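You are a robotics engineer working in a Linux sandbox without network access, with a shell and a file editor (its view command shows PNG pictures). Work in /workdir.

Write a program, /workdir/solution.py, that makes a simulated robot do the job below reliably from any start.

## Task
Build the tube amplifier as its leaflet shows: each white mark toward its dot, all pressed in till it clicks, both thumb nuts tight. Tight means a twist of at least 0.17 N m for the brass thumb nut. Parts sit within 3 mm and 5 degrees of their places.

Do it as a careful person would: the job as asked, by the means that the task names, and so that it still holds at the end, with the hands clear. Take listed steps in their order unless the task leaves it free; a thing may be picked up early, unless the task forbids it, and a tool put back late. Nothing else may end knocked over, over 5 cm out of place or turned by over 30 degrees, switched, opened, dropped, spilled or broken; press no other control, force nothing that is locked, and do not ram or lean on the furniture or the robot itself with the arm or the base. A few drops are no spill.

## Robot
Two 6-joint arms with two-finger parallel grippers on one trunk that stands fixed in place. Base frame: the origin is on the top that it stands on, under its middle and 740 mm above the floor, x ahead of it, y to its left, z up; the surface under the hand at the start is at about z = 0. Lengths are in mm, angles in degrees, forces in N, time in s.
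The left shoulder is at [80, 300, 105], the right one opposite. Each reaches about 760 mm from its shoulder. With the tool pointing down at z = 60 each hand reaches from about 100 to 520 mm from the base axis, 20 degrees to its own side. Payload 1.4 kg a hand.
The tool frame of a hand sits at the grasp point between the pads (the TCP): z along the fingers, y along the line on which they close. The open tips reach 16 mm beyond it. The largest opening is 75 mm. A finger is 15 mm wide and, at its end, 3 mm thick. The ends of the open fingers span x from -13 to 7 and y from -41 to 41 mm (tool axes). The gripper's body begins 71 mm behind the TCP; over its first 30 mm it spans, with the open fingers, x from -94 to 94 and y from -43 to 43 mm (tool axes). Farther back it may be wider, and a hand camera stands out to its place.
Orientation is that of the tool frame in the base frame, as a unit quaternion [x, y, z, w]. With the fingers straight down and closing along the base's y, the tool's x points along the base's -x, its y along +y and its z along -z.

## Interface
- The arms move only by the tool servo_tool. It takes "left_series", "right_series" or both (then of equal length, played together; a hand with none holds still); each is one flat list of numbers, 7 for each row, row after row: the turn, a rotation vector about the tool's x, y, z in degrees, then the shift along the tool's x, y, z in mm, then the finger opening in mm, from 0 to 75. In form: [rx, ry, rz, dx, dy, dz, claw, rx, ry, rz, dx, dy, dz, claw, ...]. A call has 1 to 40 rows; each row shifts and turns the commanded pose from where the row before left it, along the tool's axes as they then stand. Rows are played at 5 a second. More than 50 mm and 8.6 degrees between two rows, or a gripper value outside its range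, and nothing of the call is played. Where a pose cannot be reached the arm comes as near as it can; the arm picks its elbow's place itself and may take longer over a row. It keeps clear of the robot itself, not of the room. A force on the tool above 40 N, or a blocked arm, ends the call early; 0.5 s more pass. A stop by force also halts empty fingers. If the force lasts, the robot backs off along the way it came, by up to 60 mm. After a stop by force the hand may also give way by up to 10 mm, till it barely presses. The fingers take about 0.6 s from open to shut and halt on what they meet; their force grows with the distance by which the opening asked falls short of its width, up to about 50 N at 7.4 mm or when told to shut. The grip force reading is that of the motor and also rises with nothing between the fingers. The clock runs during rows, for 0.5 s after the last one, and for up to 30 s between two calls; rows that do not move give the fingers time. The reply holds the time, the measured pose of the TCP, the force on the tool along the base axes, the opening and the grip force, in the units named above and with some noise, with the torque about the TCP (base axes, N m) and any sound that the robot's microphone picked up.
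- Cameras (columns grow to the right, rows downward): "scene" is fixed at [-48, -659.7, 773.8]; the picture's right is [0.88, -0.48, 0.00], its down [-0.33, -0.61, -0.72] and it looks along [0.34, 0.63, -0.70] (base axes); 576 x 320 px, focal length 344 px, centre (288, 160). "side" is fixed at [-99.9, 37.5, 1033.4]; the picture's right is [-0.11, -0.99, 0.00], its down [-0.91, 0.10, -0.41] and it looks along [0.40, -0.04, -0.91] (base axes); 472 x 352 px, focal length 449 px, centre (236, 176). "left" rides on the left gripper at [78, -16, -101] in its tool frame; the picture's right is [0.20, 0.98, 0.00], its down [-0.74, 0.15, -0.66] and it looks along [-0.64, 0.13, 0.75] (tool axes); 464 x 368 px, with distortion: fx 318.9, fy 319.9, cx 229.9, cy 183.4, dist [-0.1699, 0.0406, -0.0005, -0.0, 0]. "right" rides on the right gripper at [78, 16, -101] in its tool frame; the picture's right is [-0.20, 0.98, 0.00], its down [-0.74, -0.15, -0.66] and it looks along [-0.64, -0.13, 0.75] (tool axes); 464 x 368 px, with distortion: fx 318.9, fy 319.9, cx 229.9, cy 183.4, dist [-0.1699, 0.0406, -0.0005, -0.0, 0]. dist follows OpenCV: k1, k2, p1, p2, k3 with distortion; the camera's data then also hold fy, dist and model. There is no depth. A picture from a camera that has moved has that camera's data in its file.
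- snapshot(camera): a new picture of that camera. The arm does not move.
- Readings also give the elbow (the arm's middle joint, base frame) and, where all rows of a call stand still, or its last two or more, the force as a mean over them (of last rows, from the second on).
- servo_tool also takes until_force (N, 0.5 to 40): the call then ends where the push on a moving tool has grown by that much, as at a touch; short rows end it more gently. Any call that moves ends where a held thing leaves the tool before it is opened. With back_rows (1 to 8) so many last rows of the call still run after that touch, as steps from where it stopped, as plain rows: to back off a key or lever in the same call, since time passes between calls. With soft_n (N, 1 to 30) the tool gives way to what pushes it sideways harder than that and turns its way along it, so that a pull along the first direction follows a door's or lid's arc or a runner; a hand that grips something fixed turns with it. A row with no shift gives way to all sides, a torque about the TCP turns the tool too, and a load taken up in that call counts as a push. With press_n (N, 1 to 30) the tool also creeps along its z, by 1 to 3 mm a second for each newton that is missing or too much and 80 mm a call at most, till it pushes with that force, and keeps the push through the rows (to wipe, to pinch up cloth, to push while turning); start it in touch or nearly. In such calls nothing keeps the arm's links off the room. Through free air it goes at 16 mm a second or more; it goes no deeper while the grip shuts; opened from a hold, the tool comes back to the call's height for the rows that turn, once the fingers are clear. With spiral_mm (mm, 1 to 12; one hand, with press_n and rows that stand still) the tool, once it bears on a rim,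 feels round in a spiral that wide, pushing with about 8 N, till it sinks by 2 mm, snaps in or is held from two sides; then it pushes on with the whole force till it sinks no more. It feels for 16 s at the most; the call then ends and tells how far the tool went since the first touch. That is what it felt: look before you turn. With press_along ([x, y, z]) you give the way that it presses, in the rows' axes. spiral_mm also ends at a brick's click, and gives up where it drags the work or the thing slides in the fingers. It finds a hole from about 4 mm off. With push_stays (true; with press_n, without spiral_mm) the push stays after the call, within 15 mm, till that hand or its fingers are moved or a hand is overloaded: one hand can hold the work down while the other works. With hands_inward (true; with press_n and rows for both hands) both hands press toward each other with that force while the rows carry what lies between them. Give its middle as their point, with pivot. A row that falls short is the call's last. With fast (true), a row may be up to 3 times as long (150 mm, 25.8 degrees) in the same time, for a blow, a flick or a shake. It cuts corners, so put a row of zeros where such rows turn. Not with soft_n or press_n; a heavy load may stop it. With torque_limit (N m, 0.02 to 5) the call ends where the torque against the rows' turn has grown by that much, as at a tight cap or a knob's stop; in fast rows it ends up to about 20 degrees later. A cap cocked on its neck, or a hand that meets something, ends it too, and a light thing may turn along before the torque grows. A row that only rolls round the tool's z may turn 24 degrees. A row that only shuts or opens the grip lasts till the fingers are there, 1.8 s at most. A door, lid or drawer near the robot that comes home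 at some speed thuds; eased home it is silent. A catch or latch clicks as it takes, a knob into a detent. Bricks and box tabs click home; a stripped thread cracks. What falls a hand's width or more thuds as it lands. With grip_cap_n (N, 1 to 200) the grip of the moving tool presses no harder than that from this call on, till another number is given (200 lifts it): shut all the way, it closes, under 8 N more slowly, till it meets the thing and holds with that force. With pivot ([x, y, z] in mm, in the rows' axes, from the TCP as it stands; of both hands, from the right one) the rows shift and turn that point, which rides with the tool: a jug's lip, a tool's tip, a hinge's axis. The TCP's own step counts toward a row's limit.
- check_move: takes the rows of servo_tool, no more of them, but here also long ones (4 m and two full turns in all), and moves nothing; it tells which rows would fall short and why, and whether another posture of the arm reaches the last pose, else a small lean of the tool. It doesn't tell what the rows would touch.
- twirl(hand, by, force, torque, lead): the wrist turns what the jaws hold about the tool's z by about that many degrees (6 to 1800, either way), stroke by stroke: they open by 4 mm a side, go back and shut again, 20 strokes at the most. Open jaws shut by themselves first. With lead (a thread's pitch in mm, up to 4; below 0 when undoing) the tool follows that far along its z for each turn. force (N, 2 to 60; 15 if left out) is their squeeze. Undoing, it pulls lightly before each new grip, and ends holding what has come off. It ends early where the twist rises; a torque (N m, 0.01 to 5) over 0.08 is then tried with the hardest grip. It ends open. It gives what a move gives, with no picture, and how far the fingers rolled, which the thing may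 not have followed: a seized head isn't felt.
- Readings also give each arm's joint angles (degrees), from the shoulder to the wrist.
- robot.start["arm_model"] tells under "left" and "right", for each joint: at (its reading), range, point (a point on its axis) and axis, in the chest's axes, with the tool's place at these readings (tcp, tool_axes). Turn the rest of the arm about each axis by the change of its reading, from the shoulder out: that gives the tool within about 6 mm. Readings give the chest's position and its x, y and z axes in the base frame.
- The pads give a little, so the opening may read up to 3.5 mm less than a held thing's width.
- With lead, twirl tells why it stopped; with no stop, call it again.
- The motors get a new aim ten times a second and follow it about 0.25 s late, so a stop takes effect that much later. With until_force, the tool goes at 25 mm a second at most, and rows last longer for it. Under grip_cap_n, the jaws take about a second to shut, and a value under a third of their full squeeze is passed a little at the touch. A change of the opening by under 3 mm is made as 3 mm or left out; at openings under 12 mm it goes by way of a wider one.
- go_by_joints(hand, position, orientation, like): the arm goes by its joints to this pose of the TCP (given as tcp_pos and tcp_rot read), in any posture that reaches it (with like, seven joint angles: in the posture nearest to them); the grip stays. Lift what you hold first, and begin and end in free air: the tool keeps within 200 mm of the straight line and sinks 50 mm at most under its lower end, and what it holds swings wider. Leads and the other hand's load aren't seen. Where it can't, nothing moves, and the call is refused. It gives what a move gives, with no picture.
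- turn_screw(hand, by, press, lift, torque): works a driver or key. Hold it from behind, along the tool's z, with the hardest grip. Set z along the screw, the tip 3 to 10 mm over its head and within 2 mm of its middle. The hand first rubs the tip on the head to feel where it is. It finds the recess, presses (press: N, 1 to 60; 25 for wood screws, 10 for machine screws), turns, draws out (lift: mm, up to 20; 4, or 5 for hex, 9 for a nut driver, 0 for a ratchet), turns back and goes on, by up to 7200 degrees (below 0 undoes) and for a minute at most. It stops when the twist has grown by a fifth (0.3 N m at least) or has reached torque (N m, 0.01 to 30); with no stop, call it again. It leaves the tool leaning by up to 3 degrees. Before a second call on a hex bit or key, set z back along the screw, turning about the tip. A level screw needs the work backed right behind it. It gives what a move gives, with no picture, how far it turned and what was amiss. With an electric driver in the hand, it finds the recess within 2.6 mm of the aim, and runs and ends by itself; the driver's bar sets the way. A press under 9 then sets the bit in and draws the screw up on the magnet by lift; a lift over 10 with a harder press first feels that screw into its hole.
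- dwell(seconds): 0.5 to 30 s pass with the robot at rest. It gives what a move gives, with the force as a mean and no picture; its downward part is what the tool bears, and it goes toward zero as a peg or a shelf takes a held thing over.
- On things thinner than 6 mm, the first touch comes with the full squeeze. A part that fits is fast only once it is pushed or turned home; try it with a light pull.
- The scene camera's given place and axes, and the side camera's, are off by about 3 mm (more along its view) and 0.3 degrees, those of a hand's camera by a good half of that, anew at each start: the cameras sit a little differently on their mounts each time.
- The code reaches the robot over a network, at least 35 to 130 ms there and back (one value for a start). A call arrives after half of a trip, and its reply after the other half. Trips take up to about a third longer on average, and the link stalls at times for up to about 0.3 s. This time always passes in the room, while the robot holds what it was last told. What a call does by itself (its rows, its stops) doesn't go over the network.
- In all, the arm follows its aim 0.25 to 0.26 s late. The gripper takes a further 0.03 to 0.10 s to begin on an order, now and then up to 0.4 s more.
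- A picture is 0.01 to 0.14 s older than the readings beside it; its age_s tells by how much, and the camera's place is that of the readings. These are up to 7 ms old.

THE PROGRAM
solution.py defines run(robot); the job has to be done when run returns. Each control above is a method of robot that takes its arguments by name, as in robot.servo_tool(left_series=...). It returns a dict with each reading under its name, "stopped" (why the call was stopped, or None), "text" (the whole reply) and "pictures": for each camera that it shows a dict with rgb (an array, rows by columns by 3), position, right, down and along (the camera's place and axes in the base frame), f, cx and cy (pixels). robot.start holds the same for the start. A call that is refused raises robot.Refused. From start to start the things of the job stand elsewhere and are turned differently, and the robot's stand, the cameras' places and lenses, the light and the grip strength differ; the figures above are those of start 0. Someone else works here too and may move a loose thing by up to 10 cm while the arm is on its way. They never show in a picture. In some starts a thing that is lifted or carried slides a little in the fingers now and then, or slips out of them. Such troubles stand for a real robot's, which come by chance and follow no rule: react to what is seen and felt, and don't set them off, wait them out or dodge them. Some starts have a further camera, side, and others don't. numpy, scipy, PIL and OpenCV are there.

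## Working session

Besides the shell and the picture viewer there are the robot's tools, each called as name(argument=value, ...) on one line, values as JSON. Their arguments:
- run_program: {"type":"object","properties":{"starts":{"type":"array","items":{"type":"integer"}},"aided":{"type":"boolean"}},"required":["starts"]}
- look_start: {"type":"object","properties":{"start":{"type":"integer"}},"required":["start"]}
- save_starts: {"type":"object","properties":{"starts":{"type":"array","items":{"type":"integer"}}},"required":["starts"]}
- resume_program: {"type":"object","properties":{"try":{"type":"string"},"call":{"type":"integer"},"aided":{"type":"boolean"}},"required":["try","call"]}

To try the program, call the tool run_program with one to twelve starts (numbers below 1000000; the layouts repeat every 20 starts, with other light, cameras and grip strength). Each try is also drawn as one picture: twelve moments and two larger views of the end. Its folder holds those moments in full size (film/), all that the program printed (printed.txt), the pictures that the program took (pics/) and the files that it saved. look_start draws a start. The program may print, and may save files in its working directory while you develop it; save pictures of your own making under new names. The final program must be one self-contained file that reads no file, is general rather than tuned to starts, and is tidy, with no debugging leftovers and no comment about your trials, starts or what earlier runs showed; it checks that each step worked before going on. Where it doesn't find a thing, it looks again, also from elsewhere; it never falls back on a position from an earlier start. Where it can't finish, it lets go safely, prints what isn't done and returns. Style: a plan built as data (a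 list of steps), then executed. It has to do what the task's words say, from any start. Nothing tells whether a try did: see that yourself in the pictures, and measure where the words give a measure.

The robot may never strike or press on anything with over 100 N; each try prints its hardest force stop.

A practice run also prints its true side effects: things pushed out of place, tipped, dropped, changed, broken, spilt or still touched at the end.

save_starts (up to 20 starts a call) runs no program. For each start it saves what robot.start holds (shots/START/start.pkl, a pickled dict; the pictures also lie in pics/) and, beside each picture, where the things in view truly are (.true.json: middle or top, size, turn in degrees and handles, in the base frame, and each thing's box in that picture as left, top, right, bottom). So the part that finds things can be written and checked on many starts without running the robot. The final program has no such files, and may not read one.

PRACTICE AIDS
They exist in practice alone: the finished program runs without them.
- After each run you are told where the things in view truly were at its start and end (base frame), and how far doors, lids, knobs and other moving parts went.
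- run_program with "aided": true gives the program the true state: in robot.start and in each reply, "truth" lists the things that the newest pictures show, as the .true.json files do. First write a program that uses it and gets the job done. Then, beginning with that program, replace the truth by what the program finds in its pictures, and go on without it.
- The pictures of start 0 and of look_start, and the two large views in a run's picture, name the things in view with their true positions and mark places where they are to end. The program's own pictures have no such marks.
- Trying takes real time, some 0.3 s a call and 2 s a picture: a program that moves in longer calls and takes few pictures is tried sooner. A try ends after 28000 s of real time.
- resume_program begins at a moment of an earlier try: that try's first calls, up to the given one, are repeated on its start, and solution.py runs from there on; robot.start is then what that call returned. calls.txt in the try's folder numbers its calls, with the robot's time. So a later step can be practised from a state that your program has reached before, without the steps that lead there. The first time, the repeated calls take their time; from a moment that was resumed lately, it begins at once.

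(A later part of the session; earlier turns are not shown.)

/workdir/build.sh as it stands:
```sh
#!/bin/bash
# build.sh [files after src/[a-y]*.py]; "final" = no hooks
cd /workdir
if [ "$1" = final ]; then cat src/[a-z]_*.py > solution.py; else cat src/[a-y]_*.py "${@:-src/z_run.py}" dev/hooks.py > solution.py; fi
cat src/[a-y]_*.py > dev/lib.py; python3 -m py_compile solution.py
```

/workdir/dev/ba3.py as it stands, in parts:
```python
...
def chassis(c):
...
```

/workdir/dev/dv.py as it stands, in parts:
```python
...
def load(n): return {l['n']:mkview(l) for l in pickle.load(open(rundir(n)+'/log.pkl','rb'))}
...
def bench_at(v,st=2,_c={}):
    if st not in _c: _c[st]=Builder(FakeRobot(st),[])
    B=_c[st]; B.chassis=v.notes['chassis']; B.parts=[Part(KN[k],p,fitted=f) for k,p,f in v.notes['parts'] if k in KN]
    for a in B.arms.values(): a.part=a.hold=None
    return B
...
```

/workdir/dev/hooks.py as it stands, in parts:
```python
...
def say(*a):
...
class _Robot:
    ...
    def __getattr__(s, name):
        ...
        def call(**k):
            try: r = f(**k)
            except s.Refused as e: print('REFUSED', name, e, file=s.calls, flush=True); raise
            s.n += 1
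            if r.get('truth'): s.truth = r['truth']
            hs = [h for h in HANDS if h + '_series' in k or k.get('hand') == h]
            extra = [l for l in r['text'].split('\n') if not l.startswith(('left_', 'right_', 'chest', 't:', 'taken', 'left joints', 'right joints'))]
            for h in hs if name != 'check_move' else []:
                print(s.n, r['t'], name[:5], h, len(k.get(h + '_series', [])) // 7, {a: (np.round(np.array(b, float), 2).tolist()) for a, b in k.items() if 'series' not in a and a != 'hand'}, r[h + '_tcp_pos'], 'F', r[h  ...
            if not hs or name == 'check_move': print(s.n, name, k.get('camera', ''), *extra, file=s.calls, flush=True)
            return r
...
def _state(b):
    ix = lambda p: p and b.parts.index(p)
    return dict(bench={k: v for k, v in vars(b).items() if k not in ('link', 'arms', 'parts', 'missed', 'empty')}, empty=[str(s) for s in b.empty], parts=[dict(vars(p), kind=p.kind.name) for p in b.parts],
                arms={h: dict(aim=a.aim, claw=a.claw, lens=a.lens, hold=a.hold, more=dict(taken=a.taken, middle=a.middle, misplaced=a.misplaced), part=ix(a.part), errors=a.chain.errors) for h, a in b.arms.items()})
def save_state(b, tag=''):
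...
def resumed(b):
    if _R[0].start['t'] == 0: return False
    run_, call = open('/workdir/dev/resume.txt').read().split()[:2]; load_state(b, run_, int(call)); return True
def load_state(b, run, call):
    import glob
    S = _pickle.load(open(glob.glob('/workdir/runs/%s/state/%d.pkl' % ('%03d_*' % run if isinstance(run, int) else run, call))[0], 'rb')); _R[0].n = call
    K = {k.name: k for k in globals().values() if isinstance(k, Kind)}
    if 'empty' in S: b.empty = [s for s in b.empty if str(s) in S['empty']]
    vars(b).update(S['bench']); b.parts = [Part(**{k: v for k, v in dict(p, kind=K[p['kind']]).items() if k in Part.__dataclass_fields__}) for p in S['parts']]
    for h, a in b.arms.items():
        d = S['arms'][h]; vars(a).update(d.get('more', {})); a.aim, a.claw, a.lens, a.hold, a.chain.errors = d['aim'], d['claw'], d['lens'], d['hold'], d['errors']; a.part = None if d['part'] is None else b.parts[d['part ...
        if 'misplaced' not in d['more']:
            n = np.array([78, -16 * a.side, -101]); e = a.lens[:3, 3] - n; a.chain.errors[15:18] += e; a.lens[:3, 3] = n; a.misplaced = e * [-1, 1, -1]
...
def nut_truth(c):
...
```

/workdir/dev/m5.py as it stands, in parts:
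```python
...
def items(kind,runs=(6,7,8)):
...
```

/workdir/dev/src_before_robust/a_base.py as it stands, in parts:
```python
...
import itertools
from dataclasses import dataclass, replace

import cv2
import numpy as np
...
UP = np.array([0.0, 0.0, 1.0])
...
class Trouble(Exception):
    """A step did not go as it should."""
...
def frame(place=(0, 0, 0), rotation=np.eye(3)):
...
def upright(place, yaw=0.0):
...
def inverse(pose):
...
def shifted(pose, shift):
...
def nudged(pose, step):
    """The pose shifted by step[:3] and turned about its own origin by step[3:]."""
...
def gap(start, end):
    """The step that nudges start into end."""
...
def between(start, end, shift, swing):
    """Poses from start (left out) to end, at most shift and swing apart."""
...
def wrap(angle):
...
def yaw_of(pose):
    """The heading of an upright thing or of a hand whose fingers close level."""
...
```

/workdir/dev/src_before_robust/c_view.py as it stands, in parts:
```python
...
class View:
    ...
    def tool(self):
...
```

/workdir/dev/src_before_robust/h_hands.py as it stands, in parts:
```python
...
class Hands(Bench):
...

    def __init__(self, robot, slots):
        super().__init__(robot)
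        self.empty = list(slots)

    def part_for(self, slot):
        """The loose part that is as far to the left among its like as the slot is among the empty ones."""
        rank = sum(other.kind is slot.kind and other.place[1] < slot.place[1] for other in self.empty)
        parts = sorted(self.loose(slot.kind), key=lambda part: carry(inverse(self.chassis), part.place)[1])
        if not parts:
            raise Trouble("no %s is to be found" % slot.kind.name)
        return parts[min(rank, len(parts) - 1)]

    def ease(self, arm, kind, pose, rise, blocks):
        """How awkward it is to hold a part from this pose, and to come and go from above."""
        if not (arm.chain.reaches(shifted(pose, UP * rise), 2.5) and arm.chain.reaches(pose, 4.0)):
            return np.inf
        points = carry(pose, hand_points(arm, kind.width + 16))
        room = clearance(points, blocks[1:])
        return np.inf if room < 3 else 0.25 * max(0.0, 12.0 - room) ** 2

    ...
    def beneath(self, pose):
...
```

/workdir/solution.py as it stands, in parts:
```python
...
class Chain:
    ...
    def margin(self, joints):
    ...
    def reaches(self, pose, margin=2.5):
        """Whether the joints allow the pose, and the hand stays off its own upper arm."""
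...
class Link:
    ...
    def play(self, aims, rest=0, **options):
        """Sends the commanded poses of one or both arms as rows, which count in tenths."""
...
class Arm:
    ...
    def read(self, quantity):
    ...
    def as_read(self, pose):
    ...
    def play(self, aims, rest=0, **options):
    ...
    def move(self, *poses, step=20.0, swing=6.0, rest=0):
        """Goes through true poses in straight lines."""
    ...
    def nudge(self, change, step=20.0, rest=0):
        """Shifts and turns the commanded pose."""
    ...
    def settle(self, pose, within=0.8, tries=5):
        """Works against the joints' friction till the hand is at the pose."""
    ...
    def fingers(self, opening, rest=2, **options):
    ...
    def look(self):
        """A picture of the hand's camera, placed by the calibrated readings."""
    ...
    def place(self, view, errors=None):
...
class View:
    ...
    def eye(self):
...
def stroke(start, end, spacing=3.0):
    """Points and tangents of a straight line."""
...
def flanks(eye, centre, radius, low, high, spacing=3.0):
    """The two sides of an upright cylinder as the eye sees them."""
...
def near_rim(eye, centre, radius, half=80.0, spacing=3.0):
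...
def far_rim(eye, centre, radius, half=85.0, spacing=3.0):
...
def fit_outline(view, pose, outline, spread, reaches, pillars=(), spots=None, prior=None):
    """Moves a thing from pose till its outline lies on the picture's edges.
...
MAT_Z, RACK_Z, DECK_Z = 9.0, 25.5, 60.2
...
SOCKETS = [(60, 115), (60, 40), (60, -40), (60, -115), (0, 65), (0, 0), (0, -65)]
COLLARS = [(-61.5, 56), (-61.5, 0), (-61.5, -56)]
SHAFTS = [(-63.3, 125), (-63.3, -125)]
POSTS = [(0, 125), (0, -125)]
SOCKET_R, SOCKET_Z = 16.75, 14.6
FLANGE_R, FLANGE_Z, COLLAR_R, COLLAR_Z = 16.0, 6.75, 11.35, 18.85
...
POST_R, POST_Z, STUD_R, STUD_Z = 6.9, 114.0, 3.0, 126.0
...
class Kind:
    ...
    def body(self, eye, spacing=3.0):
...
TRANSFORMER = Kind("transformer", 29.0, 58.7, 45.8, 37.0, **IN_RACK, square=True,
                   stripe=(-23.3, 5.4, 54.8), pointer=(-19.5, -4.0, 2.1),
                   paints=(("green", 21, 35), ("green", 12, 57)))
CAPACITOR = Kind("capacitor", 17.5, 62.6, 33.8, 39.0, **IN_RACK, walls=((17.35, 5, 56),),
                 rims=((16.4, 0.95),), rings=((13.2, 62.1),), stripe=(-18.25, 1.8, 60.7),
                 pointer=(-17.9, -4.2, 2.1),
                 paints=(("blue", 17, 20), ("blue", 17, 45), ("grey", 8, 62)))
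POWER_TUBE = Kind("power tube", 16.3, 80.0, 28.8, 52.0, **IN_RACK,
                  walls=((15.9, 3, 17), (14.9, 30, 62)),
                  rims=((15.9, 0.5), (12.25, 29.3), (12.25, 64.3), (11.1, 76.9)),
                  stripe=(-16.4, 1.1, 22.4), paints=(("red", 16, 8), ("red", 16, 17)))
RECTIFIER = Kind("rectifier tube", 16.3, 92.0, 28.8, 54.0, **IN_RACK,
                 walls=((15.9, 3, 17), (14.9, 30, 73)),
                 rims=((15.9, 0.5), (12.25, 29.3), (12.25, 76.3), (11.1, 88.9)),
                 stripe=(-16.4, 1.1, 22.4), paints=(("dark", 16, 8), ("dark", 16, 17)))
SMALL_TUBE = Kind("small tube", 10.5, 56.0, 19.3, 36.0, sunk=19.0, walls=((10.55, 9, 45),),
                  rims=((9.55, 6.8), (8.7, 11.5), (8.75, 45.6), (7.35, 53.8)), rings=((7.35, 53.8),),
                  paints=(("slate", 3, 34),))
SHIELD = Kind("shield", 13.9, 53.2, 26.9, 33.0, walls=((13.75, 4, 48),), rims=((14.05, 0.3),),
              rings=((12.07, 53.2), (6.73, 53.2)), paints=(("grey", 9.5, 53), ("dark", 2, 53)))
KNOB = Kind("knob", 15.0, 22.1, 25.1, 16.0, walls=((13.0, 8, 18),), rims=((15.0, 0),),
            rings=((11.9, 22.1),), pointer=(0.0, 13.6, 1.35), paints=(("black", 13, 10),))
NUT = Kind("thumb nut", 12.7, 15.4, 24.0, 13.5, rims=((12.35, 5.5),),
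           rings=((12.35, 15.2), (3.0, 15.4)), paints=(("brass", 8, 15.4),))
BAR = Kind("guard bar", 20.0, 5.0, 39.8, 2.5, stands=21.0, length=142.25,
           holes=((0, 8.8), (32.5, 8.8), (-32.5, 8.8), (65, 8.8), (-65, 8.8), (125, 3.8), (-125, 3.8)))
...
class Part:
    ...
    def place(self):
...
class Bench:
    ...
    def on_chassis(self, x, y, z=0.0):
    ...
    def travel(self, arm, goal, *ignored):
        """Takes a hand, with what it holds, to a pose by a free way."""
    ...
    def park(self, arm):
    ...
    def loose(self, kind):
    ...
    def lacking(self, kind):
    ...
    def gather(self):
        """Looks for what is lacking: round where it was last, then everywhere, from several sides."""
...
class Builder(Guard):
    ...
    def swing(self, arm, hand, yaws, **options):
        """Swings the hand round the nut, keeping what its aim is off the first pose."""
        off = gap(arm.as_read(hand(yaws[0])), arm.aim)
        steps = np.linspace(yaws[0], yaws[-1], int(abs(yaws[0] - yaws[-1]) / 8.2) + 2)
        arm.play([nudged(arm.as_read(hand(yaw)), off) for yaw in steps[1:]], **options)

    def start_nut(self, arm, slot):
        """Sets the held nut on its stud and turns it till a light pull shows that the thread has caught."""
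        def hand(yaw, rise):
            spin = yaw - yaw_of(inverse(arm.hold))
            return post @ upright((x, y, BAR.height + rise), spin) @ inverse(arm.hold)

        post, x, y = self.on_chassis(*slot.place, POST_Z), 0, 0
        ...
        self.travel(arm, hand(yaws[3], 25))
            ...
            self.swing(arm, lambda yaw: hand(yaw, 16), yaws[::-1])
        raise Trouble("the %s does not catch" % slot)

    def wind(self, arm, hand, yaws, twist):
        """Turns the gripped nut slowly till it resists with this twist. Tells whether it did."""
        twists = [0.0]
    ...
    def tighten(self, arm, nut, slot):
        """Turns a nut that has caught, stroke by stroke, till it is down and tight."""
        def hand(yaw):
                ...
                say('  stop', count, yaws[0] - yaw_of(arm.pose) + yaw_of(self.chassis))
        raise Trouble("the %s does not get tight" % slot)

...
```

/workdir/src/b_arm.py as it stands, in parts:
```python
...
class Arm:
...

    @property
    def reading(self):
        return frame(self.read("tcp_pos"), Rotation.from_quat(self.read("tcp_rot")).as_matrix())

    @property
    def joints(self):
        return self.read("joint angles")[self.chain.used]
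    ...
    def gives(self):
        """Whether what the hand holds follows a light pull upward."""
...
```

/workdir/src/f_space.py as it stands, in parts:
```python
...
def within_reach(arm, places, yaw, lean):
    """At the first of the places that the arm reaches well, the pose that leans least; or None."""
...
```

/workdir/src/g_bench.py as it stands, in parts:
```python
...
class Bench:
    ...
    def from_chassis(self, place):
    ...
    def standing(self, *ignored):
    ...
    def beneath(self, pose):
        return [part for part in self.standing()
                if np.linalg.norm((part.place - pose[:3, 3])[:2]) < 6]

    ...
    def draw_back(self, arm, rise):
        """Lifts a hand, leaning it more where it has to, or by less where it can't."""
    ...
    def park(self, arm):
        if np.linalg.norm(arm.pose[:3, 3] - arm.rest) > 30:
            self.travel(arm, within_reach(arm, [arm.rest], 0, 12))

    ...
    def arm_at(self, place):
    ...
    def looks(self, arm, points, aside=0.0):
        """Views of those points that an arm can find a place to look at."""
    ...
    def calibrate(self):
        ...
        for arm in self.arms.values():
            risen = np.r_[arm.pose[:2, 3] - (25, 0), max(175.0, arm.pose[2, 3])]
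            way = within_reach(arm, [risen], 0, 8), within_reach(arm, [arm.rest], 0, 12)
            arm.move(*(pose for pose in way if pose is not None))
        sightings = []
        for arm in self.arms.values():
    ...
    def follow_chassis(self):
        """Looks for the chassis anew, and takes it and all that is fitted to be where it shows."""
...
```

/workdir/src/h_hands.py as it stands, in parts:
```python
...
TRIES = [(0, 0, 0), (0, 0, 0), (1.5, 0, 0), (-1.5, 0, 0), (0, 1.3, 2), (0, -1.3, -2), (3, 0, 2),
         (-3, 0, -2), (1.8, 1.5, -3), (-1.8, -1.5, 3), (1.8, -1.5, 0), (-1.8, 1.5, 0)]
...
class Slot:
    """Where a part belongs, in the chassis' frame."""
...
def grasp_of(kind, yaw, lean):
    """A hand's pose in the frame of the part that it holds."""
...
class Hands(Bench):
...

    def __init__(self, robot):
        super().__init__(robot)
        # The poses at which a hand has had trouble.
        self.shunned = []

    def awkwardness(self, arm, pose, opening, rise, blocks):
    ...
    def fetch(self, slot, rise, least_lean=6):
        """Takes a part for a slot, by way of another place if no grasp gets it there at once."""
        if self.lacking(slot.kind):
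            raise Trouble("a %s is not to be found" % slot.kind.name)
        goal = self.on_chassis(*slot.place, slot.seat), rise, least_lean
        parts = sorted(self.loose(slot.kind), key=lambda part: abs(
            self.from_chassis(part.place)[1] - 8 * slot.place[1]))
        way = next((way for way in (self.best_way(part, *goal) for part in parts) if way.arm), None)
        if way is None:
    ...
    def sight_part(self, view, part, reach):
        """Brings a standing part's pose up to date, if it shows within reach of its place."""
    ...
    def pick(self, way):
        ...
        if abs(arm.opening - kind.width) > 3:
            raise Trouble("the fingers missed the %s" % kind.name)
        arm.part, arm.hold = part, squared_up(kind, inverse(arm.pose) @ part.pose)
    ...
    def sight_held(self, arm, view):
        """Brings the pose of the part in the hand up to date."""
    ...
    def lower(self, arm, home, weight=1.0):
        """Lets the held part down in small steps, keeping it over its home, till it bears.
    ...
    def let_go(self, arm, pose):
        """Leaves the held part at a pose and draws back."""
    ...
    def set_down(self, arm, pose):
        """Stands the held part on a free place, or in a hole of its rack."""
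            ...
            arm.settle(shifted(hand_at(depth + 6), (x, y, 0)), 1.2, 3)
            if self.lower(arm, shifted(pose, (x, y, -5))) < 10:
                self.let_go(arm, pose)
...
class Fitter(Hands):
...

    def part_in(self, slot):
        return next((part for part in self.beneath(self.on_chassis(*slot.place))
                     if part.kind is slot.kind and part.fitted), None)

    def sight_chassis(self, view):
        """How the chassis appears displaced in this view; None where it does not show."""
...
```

```bash
cd /workdir && ./p <<'E'
f='src/h_hands.py'
sub(f,'''    def __init__(self, robot):
        super().__init__(robot)
        # The poses at which a hand has had trouble.
        self.shunned = []
''','''    def __init__(self, robot, slots):
        super().__init__(robot)
        self.slots = slots
        # The poses at which a hand has had trouble.
        self.shunned = []

    def part_in(self, slot):
        return next((part for part in self.beneath(self.on_chassis(*slot.place))
                     if part.kind is slot.kind and part.fitted), None)

    def parts_for(self, slot):
        """The loose parts, from the one that has the slot's rank from right to left on."""
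        rank = sum(other.kind is slot.kind and other.place[1] < slot.place[1]
                   and not self.part_in(other) for other in self.slots)
        parts = sorted(self.loose(slot.kind), key=lambda part: self.from_chassis(part.place)[1])
        if self.lacking(slot.kind):
            raise Trouble("a %s is not to be found" % slot.kind.name)
        return sorted(parts, key=lambda part: abs(parts.index(part) - rank))
''')
sub(f,'''    def part_in(self, slot):
        return next((part for part in self.beneath(self.on_chassis(*slot.place))
                     if part.kind is slot.kind and part.fitted), None)

    def sight_chassis''','''    def sight_chassis''')
cut(f,'''        if self.lacking(slot.kind):
            raise Trouble("a %s is not to be found" % slot.kind.name)
        goal''','''        way = next((way''','''        goal, parts = (self.on_chassis(*slot.place, slot.seat), rise, least_lean), self.parts_for(slot)
''')
sub(f,'''(x, y, -5))) < 10:''','''(x, y, -5))) < 10 or not kind.racked:''')
E
cat > src/i_guard.py <<'E'
# ---------------------------------------------------------------- the guard bar

def stud_outline(eye):
    """The edges of a post, from the top of its stud."""
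    axis, shoulder = np.zeros(2), POST_Z - STUD_Z
    return np.vstack([flanks(eye, axis, POST_R, -45, shoulder - 2, 2.0),
                      near_rim(eye, UP * shoulder, POST_R, 130, 1.5),
                      flanks(eye, axis, STUD_R - 0.1, shoulder + 1, -2, 1.2),
                      far_rim(eye, np.zeros(3), STUD_R - 0.9, 80, 0.8)])


def end_outline(eye, side):
    """The edges of one end of the bar, from the hole at that end."""
    hole, half = POSTS[0][1], BAR.radius
    shape, tip = BAR.body(eye, 2.0), side * (BAR.length - hole)
    shapes = [shape[shape[:, 1] * side > 20] - [0, side * hole, 0, 0, 0, 0]]
    if (eye[1] - tip) * side > 10:
        shapes.append(stroke((-half, tip, 0.2), (half, tip, 0.2), 2.0))
    if eye[0] < -half - 10:
        shapes.append(stroke((-half, tip, 0.2), (-half, -side * 60, 0.2), 5.0))
    return np.vstack(shapes)


def end_of(arm):
    """The frame of the bar's hole on an arm's side, and of the post for it."""
    return frame((0, arm.side * POSTS[0][1], 0))


def sight_end(arm, view, end, spread, pillars=()):
    """The frame of the bar's hole on an arm's side as its view has it, near a known one; or None."""
    fit = max((fit_outline(view, end @ frame((x, y, 0)), lambda eye: end_outline(eye, arm.side),
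                           spread, (12, 8, 5, 3, 2), pillars, prior=end)
               for x, y in ((0, 0), (4, 4), (4, -4), (-4, 4), (-4, -4))), key=lambda fit: fit.count)
    say('  end', arm.name, view.n, fit.count, round(fit.support, 2), gap(end, fit.pose))
    return fit.pose if fit.support > 0.55 and fit.count > 30 else None


def sight_stud(view, post, pillars):
    """A post's pose at its shoulder as a view has it, near a known one; or None."""
    stud = post @ frame(UP * (STUD_Z - POST_Z))
    fit = max((fit_outline(view, shifted(stud, aside * view.pose[:3, 0]), stud_outline,
                           [2, 2, 0.7, 0.2, 0.2, 0.1], (8, 5, 3, 2), pillars, prior=stud)
               for aside in (0, 2.5, -2.5, 5, -5)), key=lambda fit: fit.count)
    say('  post', view.hand, view.n, fit.count, round(fit.support, 2), gap(stud, fit.pose))
    return fit.pose @ frame(UP * (POST_Z - STUD_Z)) if fit.support > 0.6 else None


class Guard(Fitter):
    """Lays the guard bar on its posts, with a hand at each end."""

    def together(self, goals, step=12.0):
        """Takes hands to true poses at once."""
        moves = {arm: (arm.aim, arm.as_read(goal)) for arm, goal in goals.items()}
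        count = max(len(between(*move, step, 4.0)) for move in moves.values())
        self.link.play({arm: [nudged(start, gap(start, end) * (i + 1) / count) for i in range(count)]
                        for arm, (start, end) in moves.items()}, 1)

    def nudge_bar(self, steps, rest=0):
        """Commands the bar through steps about its middle, each from where it is now."""
        middle = frame(np.mean([(arm.pose @ arm.hold)[:3, 3] for arm in self.arms.values()], 0))
        self.link.play({arm: [nudged(middle, step) @ inverse(middle) @ arm.aim for step in steps]
                        for arm in self.arms.values()}, rest)

    def bar_misses(self, homes):
        """How far each hole lies from its home."""
        return np.array([gap(home, arm.pose @ arm.hold @ end_of(arm)) for arm, home in homes.items()])

    def bar_step(self, misses):
        """The step about the bar's middle that makes up for the misses of its two holes."""
        along, (left, right) = self.chassis[:3, 1], misses[:, :3]
        swing = np.degrees(np.cross(along, left - right) / (2 * POSTS[0][1]))
        return -np.r_[(left + right) / 2, swing + along * (misses[:, 3:].mean(0) @ along)]

    def bar_grasp(self, arm, bar):
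        """A hand's pose in the frame of the bar's hole, with which it also gets to the post."""
        end, post = bar.pose @ end_of(arm), self.on_chassis(0, 0, POST_Z) @ end_of(arm)
        lift = max(0.0, MAT_Z + 8.5 - bar.place[2]) if bar.place[2] < BAR.stands - 6 else 0.0
        for inward, lean in itertools.product((47, 35, 60), (30, 34, 26, 38, 22)):
            grasp = frame((0, -inward * arm.side, lift)) @ grasp_of(BAR, -90 * arm.side, lean)
            if all(arm.chain.reaches(shifted(pose, UP * rise) @ grasp, 1.5)
                   for pose, rise in ((end, 0), (end, 40), (post, 19))):
                return grasp
        raise Trouble("the %s hand can't take the guard bar" % arm.name)

    def pick_bar(self, bar):
        if abs(wrap(yaw_of(bar.pose) - yaw_of(self.chassis))) > 90:
            bar.pose = bar.pose @ upright((0, 0, 0), 180)
        ends = {arm: bar.pose @ end_of(arm) for arm in self.arms.values()}
        grasps = {arm: self.bar_grasp(arm, bar) @ frame((0, -arm.middle, 0)) for arm in ends}

        def over(arm, rise):
            return upright(ends[arm][:3, 3] + UP * rise, yaw_of(ends[arm])) @ grasps[arm]

        for arm in ends:
            arm.claw = 62.0
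            self.travel(arm, over(arm, 40))
        for rise in (18, 0):
            for arm in ends:
                ends[arm] = sight_end(arm, arm.look(), ends[arm], [3, 3, 3, 1.2, 1.2, 1.2])
                if ends[arm] is None:
                    self.miss(bar)
                    raise Trouble("the guard bar is not where it was")
            self.together({arm: over(arm, rise) for arm in ends}, 8.0)
        for arm in ends:
            arm.settle(over(arm, 0), 1.0, 3)
        self.grip_bar(ends, 0.0)
        if any(abs(arm.opening - BAR.width) > 3 for arm in ends):
            raise Trouble("the fingers missed the guard bar")
        for arm, end in ends.items():
            arm.part, arm.hold = bar, inverse(arm.pose) @ end @ inverse(end_of(arm))
        self.nudge_bar([np.r_[0, 0, rise, 0, 0, 0] for rise in range(5, 41, 5)])
        self.sight_bar()

    def grip_bar(self, arms, opening):
        for arm in arms:
            arm.claw = opening
        self.link.play({arm: [] for arm in arms}, 4)

    def sight_bar(self):
        """Brings the bar's pose in both hands up to date, and gives their views."""
        views = {}
        for arm in self.arms.values():
            view = views[arm] = arm.look()
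            end = sight_end(arm, view, view.tool @ arm.hold @ end_of(arm), [2, 2, 2, 0.8, 0.8, 0.8])
            if end is None or abs(arm.opening - BAR.width) > 3:
                raise Trouble("the guard bar is not as it was in the %s hand" % arm.name)
            arm.hold = inverse(view.tool) @ end @ inverse(end_of(arm))
        return views

    def sight_posts(self, homes):
        """Brings up to date where the bar's holes belong."""
        for arm, view in self.sight_bar().items():
            x, y, z = (view.tool @ arm.hold @ end_of(arm))[:3, 3]
            post = sight_stud(view, homes[arm], [(x, y, BAR.radius - 1, z, z + BAR.height)])
            homes[arm] = homes[arm] if post is None else post

    def bar_to(self, homes, offset, step=12.0):
        self.together({arm: home @ frame(offset) @ inverse(arm.hold @ end_of(arm))
                       for arm, home in homes.items()}, step)

    def settle_bar(self, homes, rise, within=0.7, tries=4):
        for _ in range(tries):
            misses = self.bar_misses(homes) - [0, 0, rise, 0, 0, 0]
            say('  misses', misses.ravel())
            if np.abs(misses[:, :3]).max() < within:
                break
            self.nudge_bar([0.7 * self.bar_step(misses)])

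    def lower_bar(self, homes):
        """Lets the bar down in small steps, its holes over their homes. Tells if it got there."""
        for asked in np.arange(13, -4, -2.0):
            misses = self.bar_misses(homes)
            if misses[:, 2].max() > asked + 8:
                break
            self.nudge_bar([self.bar_step(misses * [0.6, 0.6, 0, 0, 0, 0] + [0, 0, 2, 0, 0, 0])])
            say('  down', asked, self.bar_misses(homes).ravel(), *[arm.read('contact_force') for arm in homes])
        self.sight_bar()
        return self.bar_misses(homes)[:, 2].max() < 3

    def leave_bar(self, arms):
        self.grip_bar(arms, 60.0)
        for arm in arms:
            arm.part = arm.hold = None
        self.together({arm: shifted(arm.pose, UP * 25) for arm in arms}, 8.0)

    def put_bar_back(self, bar, arms):
        """Lays the bar where it was taken from, with the hands that still hold it."""
        x, _, z = self.from_chassis((arms[0].pose @ arms[0].hold)[:3, 3])
        homes = {arm: bar.pose @ end_of(arm) for arm in arms}
        if x > -110 and z > 40:
            for ahead in (x, -100):
                self.bar_to({arm: self.on_chassis(0, 0, POST_Z) @ end_of(arm) for arm in arms},
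                            (ahead, 0, 22), 8.0)
            self.bar_to(homes, (0, 0, 124))
        for rise, step in ((15, 10.0), (-1, 3.0)):
            self.bar_to(homes, (0, 0, rise), step)
        self.leave_bar(arms)

    def lay_bar(self, bar):
        self.pick_bar(bar)
        save_state(self, 'bar picked')
        homes = {arm: self.on_chassis(0, 0, POST_Z) @ end_of(arm) for arm in self.arms.values()}
        self.nudge_bar([np.r_[0, 0, rise, 0, 0, 0] for rise in range(12, 85, 12)])
        self.bar_to(homes, (-100, 0, 24))
        self.sight_bar()
        self.bar_to(homes, (-37, 0, 19))
        self.sight_posts(homes)
        self.bar_to(homes, (0, 0, 19), 6.0)
        for x, y in ((0, 0), (0, 0), (0, 1.5), (0, -1.5), (1.5, 0), (-1.5, 0), (0, 3), (0, -3)):
            self.sight_posts(homes)
            targets = {arm: home @ frame((x, y, 0)) for arm, home in homes.items()}
            self.settle_bar(targets, 15)
            if self.lower_bar(targets):
                bar.pose, bar.fitted = self.on_chassis(0, 0, POST_Z), True
                self.leave_bar(list(homes))
                return
            back_up = self.bar_step(self.bar_misses(homes) - [0, 0, 20, 0, 0, 0])
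            self.nudge_bar([back_up * share for share in (0.25, 0.5, 0.75, 1.0)], 1)
        raise Trouble("the guard bar does not go on its posts")

    def fit_bar(self, slot):
        """Lays the bar on its posts, and looks whether both its ends lie there."""
        if not self.part_in(slot):
            self.lay_bar(self.parts_for(slot)[0])
        for arm in self.arms.values():
            post = self.on_chassis(0, 0, POST_Z) @ end_of(arm)
            views = itertools.chain([arm.look()], self.looks(arm, [post[:3, 3]]))
            ends = (sight_end(arm, view, post, [3, 3, 3, 0.8, 0.8, 0.8]) for view in views)
            if not any(end is not None and abs(gap(post, end)[2]) < 6 for end in ends):
                raise Trouble("the guard bar does not lie on its %s post" % arm.name)


E
cat > src/j_nuts.py <<'E'
# ---------------------------------------------------------------- the thumb nuts

# The twists in N m at which a stroke ends, and to which a nut is then wound: 0.17 and a margin.
SNUG, TIGHT = 0.26, 0.31


def sweep(arm, hand):
    """The longest run of yaws, clockwise, for which an arm reaches the pose hand(yaw)."""
    runs = itertools.groupby(range(150, -151, -5), lambda yaw: arm.chain.reaches(hand(yaw), 3.0))
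    return max((list(run) for reached, run in runs if reached), key=len, default=[])


def turning_lean(arm, nut):
    """The least lean with which a hand can swing well round a nut at this pose."""
    return max(range(28, 45, 4),
               key=lambda lean: min(21, len(sweep(arm, lambda yaw: nut @ grasp_of(NUT, yaw, lean)))))


def swing(arm, hand, yaws, **options):
    """Swings the hand round the nut, keeping what its aim is off the first pose."""
    off = gap(arm.as_read(hand(yaws[0])), arm.aim)
    steps = np.linspace(yaws[0], yaws[-1], int(abs(yaws[0] - yaws[-1]) / 8.2) + 2)
    arm.play([nudged(arm.as_read(hand(yaw)), off) for yaw in steps[1:]], **options)


def wind(arm, hand, yaws, twist):
    """Turns the gripped nut slowly till it resists with this twist. Tells whether it did."""
    twists = [0.0]
    for yaw in np.arange(yaws[0], yaws[-1], -2.5):
        swing(arm, hand, [yaw, yaw - 2.5], rest=3)
        twists.append(arm.read("wrist_torque")[2])
        if np.mean(twists[-2:]) >= twist or len(twists) > 24 and max(twists) < 0.6 * twist:
            break
    say('  wound', round(twist, 2), np.array(twists) * 100)
    return np.mean(twists[-2:]) >= twist


class Builder(Guard):
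    """Screws the thumb nuts on, and gets out of trouble.

    The wrist can't stand over a post, so it swings round it.
    """

    def start_nut(self, arm, slot):
        """Sets the held nut on its stud and turns it, till a light pull shows that it has caught."""
        def hand(yaw, rise):
            spin = yaw - yaw_of(inverse(arm.hold))
            return post @ upright((x, y, BAR.height + rise), spin) @ inverse(arm.hold)

        post, x, y = self.on_chassis(*slot.place, POST_Z), 0, 0
        yaws = sweep(arm, lambda yaw: hand(yaw, 16))
        if len(yaws) < 8:
            raise Trouble("the %s hand has no room to turn the nut" % arm.name)
        self.travel(arm, hand(yaws[3], 25))
        for x, y, _ in TRIES:
            for rise in (16, 10):
                view = arm.look()
                self.sight_held(arm, view)
                end = sight_end(arm, view, post, [3, 3, 1, 0.3, 0.3, 0.5],
                                [Part(NUT, view.tool @ arm.hold).pillar])
                post = post if end is None else upright(end[:3, 3], yaw_of(post))
                arm.move(hand(yaws[0], rise), step=6)
                arm.settle(hand(yaws[0], rise), 1.0, 3)
            self.lower(arm, hand(yaws[0], 0) @ arm.hold, 5.0)
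            swing(arm, lambda yaw: hand(yaw, 6), yaws)
            if not arm.gives():
                arm.nudge(UP * -9, step=4)
                return
            arm.move(hand(yaws[-1], 16), step=4)
            swing(arm, lambda yaw: hand(yaw, 16), yaws[::-1])
        raise Trouble("the %s does not catch" % slot)

    def tighten(self, arm, nut, slot):
        """Turns a nut that has caught, stroke by stroke, till it is down and tight."""
        def hand(yaw):
            grasp = grasp_of(NUT, yaw, lean) @ frame((0, -arm.middle, 0))
            return upright(nut.place, yaw_of(self.chassis)) @ grasp

        lean = turning_lean(arm, upright(nut.place, yaw_of(self.chassis)))
        yaws, frictions, snug = sweep(arm, hand), [0.05], False
        if len(yaws) < 8:
            raise Trouble("the %s hand has no room to turn the nut" % arm.name)
        if np.linalg.norm(gap(arm.pose, hand(yaws[0]))[:3]) > 22:
            arm.claw = NUT.width + 16
            self.travel(arm, shifted(hand(yaws[len(yaws) // 2]), UP * 22))
            self.sight_part(arm.look(), nut, 8)
        for count in range(int(4000 / (yaws[0] - yaws[-1])) + 10):
            arm.fingers(NUT.width + 16, 2)
            now = yaw_of(arm.pose) - yaw_of(self.chassis)
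            back = np.linspace(now, yaws[0], int(abs(now - yaws[0]) / 7.5) + 2)
            arm.move(*map(hand, back), swing=8.3, rest=1)
            if count % 3 == 0 or snug:
                self.sight_part(arm.look(), nut, 5)
                say('  nut', count, gap(self.on_chassis(*slot.place, slot.seat), nut.pose)[:3], nut_truth(nut.place))
            arm.settle(hand(yaws[0]), 2.0, 2)
            arm.fingers(0, 3)
            if abs(arm.opening - NUT.width) > 3:
                if not self.sight_part(arm.look(), nut, 8):
                    self.miss(nut)
                raise Trouble("the fingers missed the %s" % slot)
            if snug:
                if wind(arm, hand, yaws, TIGHT + max(0.0, np.median(frictions))):
                    return
                snug = False
                continue
            try:
                swing(arm, hand, yaws, torque_limit=SNUG)
                frictions.append(arm.read("wrist_torque")[2])
            except Stopped:
                snug = True
                say('  stop', count, yaws[0] - yaw_of(arm.pose) + yaw_of(self.chassis))
        raise Trouble("the %s does not get tight" % slot)

    def fit_nut(self, slot):
        """Screws a nut on, and looks whether it has come down on the bar."""
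        home = self.on_chassis(*slot.place, slot.seat)
        arm = self.arm_at(home[:3, 3])
        if not self.part_in(slot):
            nut = self.fetch(slot, 20, turning_lean(arm, shifted(home, UP * 16))).part
            self.start_nut(arm, slot)
            nut.pose, nut.fitted = upright((arm.pose @ arm.hold)[:3, 3]), True
            arm.part = arm.hold = None
            save_state(self, 'caught')
        nut = self.part_in(slot)
        self.tighten(arm, nut, slot)
        arm.fingers(NUT.width + 16, 2)
        self.draw_back(arm, 25)
        say('RESULT', slot, gap(home, nut.pose)[:3], nut_truth(nut.place))

    def release(self, arm, slot):
        """Puts a held part back where it was; one that has stuck in its slot stays there."""
        part, pose = arm.part, arm.pose @ arm.hold
        if arm.gives():
            self.draw_back(arm, max(20.0, slot.rim + slot.over + 10))
            self.set_down(arm, part.pose)
            return
        home = self.on_chassis(*slot.place, slot.seat)
        part.fitted = np.linalg.norm(gap(home, pose)[:2]) < 6
        arm.nudge(UP * -9, step=4)
        self.let_go(arm, pose if part.kind is NUT or not part.fitted else home)
        if not part.fitted:
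            self.miss(part)

    def recover(self, slot):
        """Empties the hands and takes them up into free air."""
        for arm in self.arms.values():
            part, self.shunned = arm.part, self.shunned + [arm.pose]
            if part and abs(arm.opening - part.kind.width) > 3:
                pose, arm.part, arm.hold = arm.pose @ arm.hold, None, None
                if part in self.standing() and not part.fitted:
                    part.pose = pose
                    self.miss(part)
        for arm in self.arms.values():
            if not arm.part and arm.pose[2, 3] < DECK_Z + STUD_Z + 20:
                arm.fingers(max(arm.opening + 12, arm.claw))
                self.draw_back(arm, 35)
        holding = [arm for arm in self.arms.values() if arm.part]
        if holding and holding[0].part.kind is BAR and holding[0].part.fitted:
            self.leave_bar(holding)
        elif holding and holding[0].part.kind is BAR:
            self.put_bar_back(holding[0].part, holding)
        elif holding:
            self.release(holding[0], slot)

    def look_again(self):
        """Brings up to date what has turned out not to be where it was."""
        if self.doubted:
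            self.follow_chassis()
            self.doubted = False
        self.gather()

    def withdraw(self):
        for arm in self.arms.values():
            self.park(arm)


E
cat > src/z_run.py <<'E'
# ---------------------------------------------------------------- the plan

@dataclass(frozen=True)
class Step:
    name: str
    action: Callable
    slot: Slot = None

    def take(self, builder):
        self.action(builder, *([self.slot] if self.slot else []))


def fitting(action, *slot, **more):
    slot = Slot(*slot, **more)
    return Step("fit the %s" % slot, action, slot)


# Getting ready, the leaflet's steps in their order, and clearing the hands.
PLAN = [
    Step("calibrate the arms", Builder.calibrate),
    Step("find the parts", Builder.survey),
    *(fitting(Builder.fit, TRANSFORMER, SOCKETS[i], SOCKET_Z, 14.4) for i in (0, 3)),
    *(fitting(Builder.fit, CAPACITOR, SOCKETS[i], SOCKET_Z, 14.4) for i in (2, 1)),
    fitting(Builder.fit, POWER_TUBE, SOCKETS[4], SOCKET_Z, 14.4),
    fitting(Builder.fit, RECTIFIER, SOCKETS[5], SOCKET_Z, 14.4),
    fitting(Builder.fit, POWER_TUBE, SOCKETS[6], SOCKET_Z, 14.4),
    *(fitting(Builder.fit, SMALL_TUBE, COLLARS[i], 0.0, 12.1, over=5) for i in (2, 0, 1)),
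    *(fitting(Builder.fit, SHIELD, collar, FLANGE_Z, 12.1, over=36, clicks=False)
      for collar in COLLARS),
    *(fitting(Builder.fit, KNOB, SHAFTS[i], 1.0, 14.3) for i in (1, 0)),
    fitting(Builder.fit_bar, BAR, (0, 0), POST_Z, STUD_Z - POST_Z, clicks=False),
    *(fitting(Builder.fit_nut, NUT, POSTS[i], POST_Z + BAR.height, 7.0, clicks=False)
      for i in (1, 0)),
    Step("take the hands clear", Builder.withdraw),
]
ATTEMPTS = 6


def attempt(builder, step, troubled=False):
    """Takes a step, and after trouble takes it again. Tells whether it worked."""
    for _ in range(ATTEMPTS):
        try:
            if troubled:
                builder.recover()
                builder.look_again()
            save_state(builder, step.name)
            step.take(builder)
            return True
        except Trouble as trouble:
            print("%s: %s" % (step.name, trouble))
            say('TROUBLE', step.name, trouble); on_trouble(builder)
            troubled = True
    return False


def run(robot):
    builder = Builder(robot, [step.slot for step in PLAN if step.slot])
    steps = list(PLAN)
    steps = steps[resumed(builder):]  # dev
    while steps and attempt(builder, steps[0]):
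        steps.pop(0)
    if steps:
        builder.missed.clear()
        if attempt(builder, steps[-1], troubled=True):
            steps.pop()
    for step in steps:
        print("not done:", step.name)
E
./p <<'E'
f='src/j_nuts.py'
sub(f,'''    def release(self, arm, slot):
        """Puts a held part back where it was; one that has stuck in its slot stays there."""
        part, pose = arm.part, arm.pose @ arm.hold
        if arm.gives():
            self.draw_back(arm, max(20.0, slot.rim + slot.over + 10))
            self.set_down(arm, part.pose)
            return
        home = self.on_chassis(*slot.place, slot.seat)
        part.fitted = np.linalg.norm(gap(home, pose)[:2]) < 6
        arm.nudge(UP * -9, step=4)
        self.let_go(arm, pose if part.kind is NUT or not part.fitted else home)
        if not part.fitted:
            self.miss(part)

    def recover(self, slot):''','''    def release(self, arm):
        """Puts a held part back where it was; one that has stuck in a slot stays there."""
        part, pose = arm.part, arm.pose @ arm.hold
        homes = {slot: self.on_chassis(*slot.place, slot.seat) for slot in self.slots}
        for slot, home in homes.items():
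            miss = gap(home, pose)
            depth = slot.rim + slot.over + 10 - miss[2]
            if slot.kind is part.kind and np.linalg.norm(miss[:2]) < 6 and depth > 0:
                if not arm.gives():
                    arm.nudge(UP * -9, step=4)
                    part.fitted = True
                    self.let_go(arm, pose if part.kind is NUT else home)
                    return
                self.draw_back(arm, depth)
        self.set_down(arm, part.pose)

    def recover(self):''')
sub(f,'self.release(holding[0], slot)','self.release(holding[0])')
sub('src/a_base.py','from dataclasses import dataclass, replace\n','from dataclasses import dataclass, replace\nfrom typing import Callable\n')
f='dev/hooks.py'
sub(f,"if k not in ('link', 'arms', 'parts', 'missed', 'empty')}, empty=[str(s) for s in b.empty], parts=[dict(vars(p), kind=p.kind.name) for p in b.parts],","if k not in ('link', 'arms', 'parts', 'missed', 'slots', 'racked')}, racked=[dict(vars(p), kind=p.kind.name) for p in b.racked], parts=[dict(vars(p), kind=p.kind.name) for p in b.parts],")
sub(f,"    if 'empty' in S: b.empty = [s for s in b.empty if str(s) in S['empty']]\n","")
sub(f,"    for h, a in b.arms.items():\n        d = S['arms'][h];","""    if 'racked' not in S: S['racked'] = [p for p in _pickle.load(open(sorted(glob.glob('/workdir/runs/%s/state/*.pkl' % run), key=lambda f: int(f.split('/')[-1][:-4]))[0], 'rb'))['parts'] if K[p['kind']].racked]
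    b.racked = [Part(**dict(p, kind=K[p['kind']])) for p in S['racked']]
    for h, a in b.arms.items():
        d = S['arms'][h];""")
sub(f,"if _R[0].start['t'] == 0: return False","if _R[0].start['t'] == 0: return 0")
sub(f,"load_state(b, run_, int(call)); return True","""load_state(b, run_, int(call))
    if any(a.part for a in b.arms.values()): b.recover()
    first = next(i for i, s in enumerate(PLAN) if s.slot and not b.part_in(s.slot))
    return first - (first > 2 and PLAN[first - 1].slot.kind is NUT and 'again' in open('/workdir/dev/resume.txt').read())
def on_trouble(b):
    save_state(b, 'trouble'); _R[0].snapshot(camera='scene')
    for a in b.arms.values():
        if np.linalg.norm(a.pose[:3, 3] - a.rest) > 30: a.look()""")
sub('dev/dv.py',"for a in B.arms.values(): a.part=a.hold=None","B.missed=[]\n    for a in B.arms.values(): a.part=a.hold=None")
E
./build.sh && python3 -m pyflakes solution.py 2>/dev/null | head; echo ok
```

```text
ok
```

```bash
cd /workdir && ./p <<'E'
f='src/g_bench.py'
sub(f,'''            risen = np.r_[arm.pose[:2, 3] - (25, 0), max(175.0, arm.pose[2, 3])]
            way = within_reach(arm, [risen], 0, 8), within_reach(arm, [arm.rest], 0, 12)
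            arm.move(*(pose for pose in way if pose is not None))
        sightings = []''','''            if self.chassis is None:
                way = (within_reach(arm, [place], 0, lean)
                       for place, lean in ((arm.pose[:3, 3] + (-25, 0, 50), 8), (arm.rest, 12)))
                arm.move(*(pose for pose in way if pose is not None))
            self.park(arm)
        sightings = []''')
sub(f,'''        if np.linalg.norm(arm.pose[:3, 3] - arm.rest) > 30:
            self.travel''','''        if not arm.parked and self.chassis is not None:
            self.travel''')
sub(f,'[:2]) < 6]','[:2]) < 12]')
sub('src/b_arm.py','''    @property
    def lag(self):''','''    @property
    def parked(self):
        return np.linalg.norm(self.pose[:3, 3] - self.rest) < 30

    @property
    def lag(self):''')
f='src/j_nuts.py'
sub(f,"if not arm.part and arm.pose[2, 3] < DECK_Z + STUD_Z + 20:","if not arm.part and not arm.parked and arm.pose[2, 3] < DECK_Z + STUD_Z + 20:")
sub(f,'''        say('RESULT', slot, gap(home, nut.pose)[:3], nut_truth(nut.place))
''','''        view, post = arm.look(), self.on_chassis(*slot.place, POST_Z)
        self.sight_part(view, nut, 5)
        end = sight_end(arm, view, post, [3, 3, 1, 0.3, 0.3, 0.5], [nut.pillar])
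        say('RESULT', slot, gap(home, nut.pose)[:3], gap(post if end is None else end, nut.pose)[:3] - UP * 5, nut_truth(nut.place))
        if gap(post if end is None else end, nut.pose)[2] > BAR.height + 3.5:
            raise Trouble("the %s has not come down on the bar" % slot)
''')
sub('src/i_guard.py','lift = max(0.0, MAT_Z + 8.5 - bar.place[2]) if bar.place[2] < BAR.stands - 6 else 0.0','lift = 8.5 if bar.place[2] < BAR.stands - 6 else 0.0')
E
./build.sh && ./p <<'E'
import collections
def old_outline(eye):
    side, (hole, _) = np.sign(eye[1]), BAR.holes[-2]
    shape = BAR.body(eye)
    lower = stroke((-BAR.radius, side * BAR.length, 0.2), (BAR.radius, side * BAR.length, 0.2))
    return np.vstack([shape[shape[:, 1] * side > 20], lower]) - [0, side * hole, 0, 0, 0, 0]
R=collections.defaultdict(list); last=[None]
lib.say=lambda *a: last.__setitem__(0,a)
for st in (0,1,3,4,5,6,7,8):
    V=load((32,st))
    for v in V.values():
        w=v.notes['where'].split('<')[0]
        if w not in('pick_bar','sight_bar','fit_bar','start_nut'): continue
        B=bench_at(v); a=B.arms[v.hand]; bar=[p for p in B.parts if p.kind is BAR][0]; pil=()
        if w=='sight_bar': e=v.tool@v.notes['hold']@end_of(a); sp=[2,2,2,.8,.8,.8]
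        else:
            if abs(wrap(yaw_of(bar.pose)-yaw_of(B.chassis)))>90: bar.pose=bar.pose@upright((0,0,0),180)
            e=bar.pose@end_of(a); sp=[3,3,3,1.2,1.2,1.2]
        if w=='start_nut': sp=[3,3,1,.3,.3,.5]; pil=[Part(NUT,v.tool@v.notes['hold']).pillar]
        o=fit_outline(v,e,old_outline,sp,(12,8,5,3,2),pil); n=sight_end(a,v,e,sp,pil)
        R[w].append([last[0][3],last[0][4],o.count,o.support,*np.abs(gap(o.pose,n) if n is not None else np.full(6,99.))[:3],st,v.n])
for w,r in R.items():
    r=np.array(r); print(w,len(r),'min',r[:,:4].min(0),'med',np.median(r[:,:7],0),'max',r[:,4:7].max(0), 'worst',r[r[:,4:7].max(1).argmax(),7:])
E
```

```text
pick_bar 32 min [67.    0.83 44.    0.81] med [85.5   0.93 56.    0.93  0.02  0.05  0.06] max [0.11 0.51 0.19] worst [  1. 712.]
sight_bar 64 min [95.    0.81 63.    0.8 ] med [103.     0.88  68.     0.87   0.02   0.05   0.04] max [0.08 0.27 0.24] worst [  7. 718.]
fit_bar 16 min [78.    0.76 51.    0.75] med [86.    0.84 55.5   0.82  0.02  0.06  0.06] max [0.06 0.42 0.25] worst [  8. 741.]
start_nut 56 min [83.    0.79 21.    0.23] med [97.5   0.92 57.5   0.93  0.06  0.07  0.09] max [1.71 1.68 1.43] worst [   0. 1109.]
```

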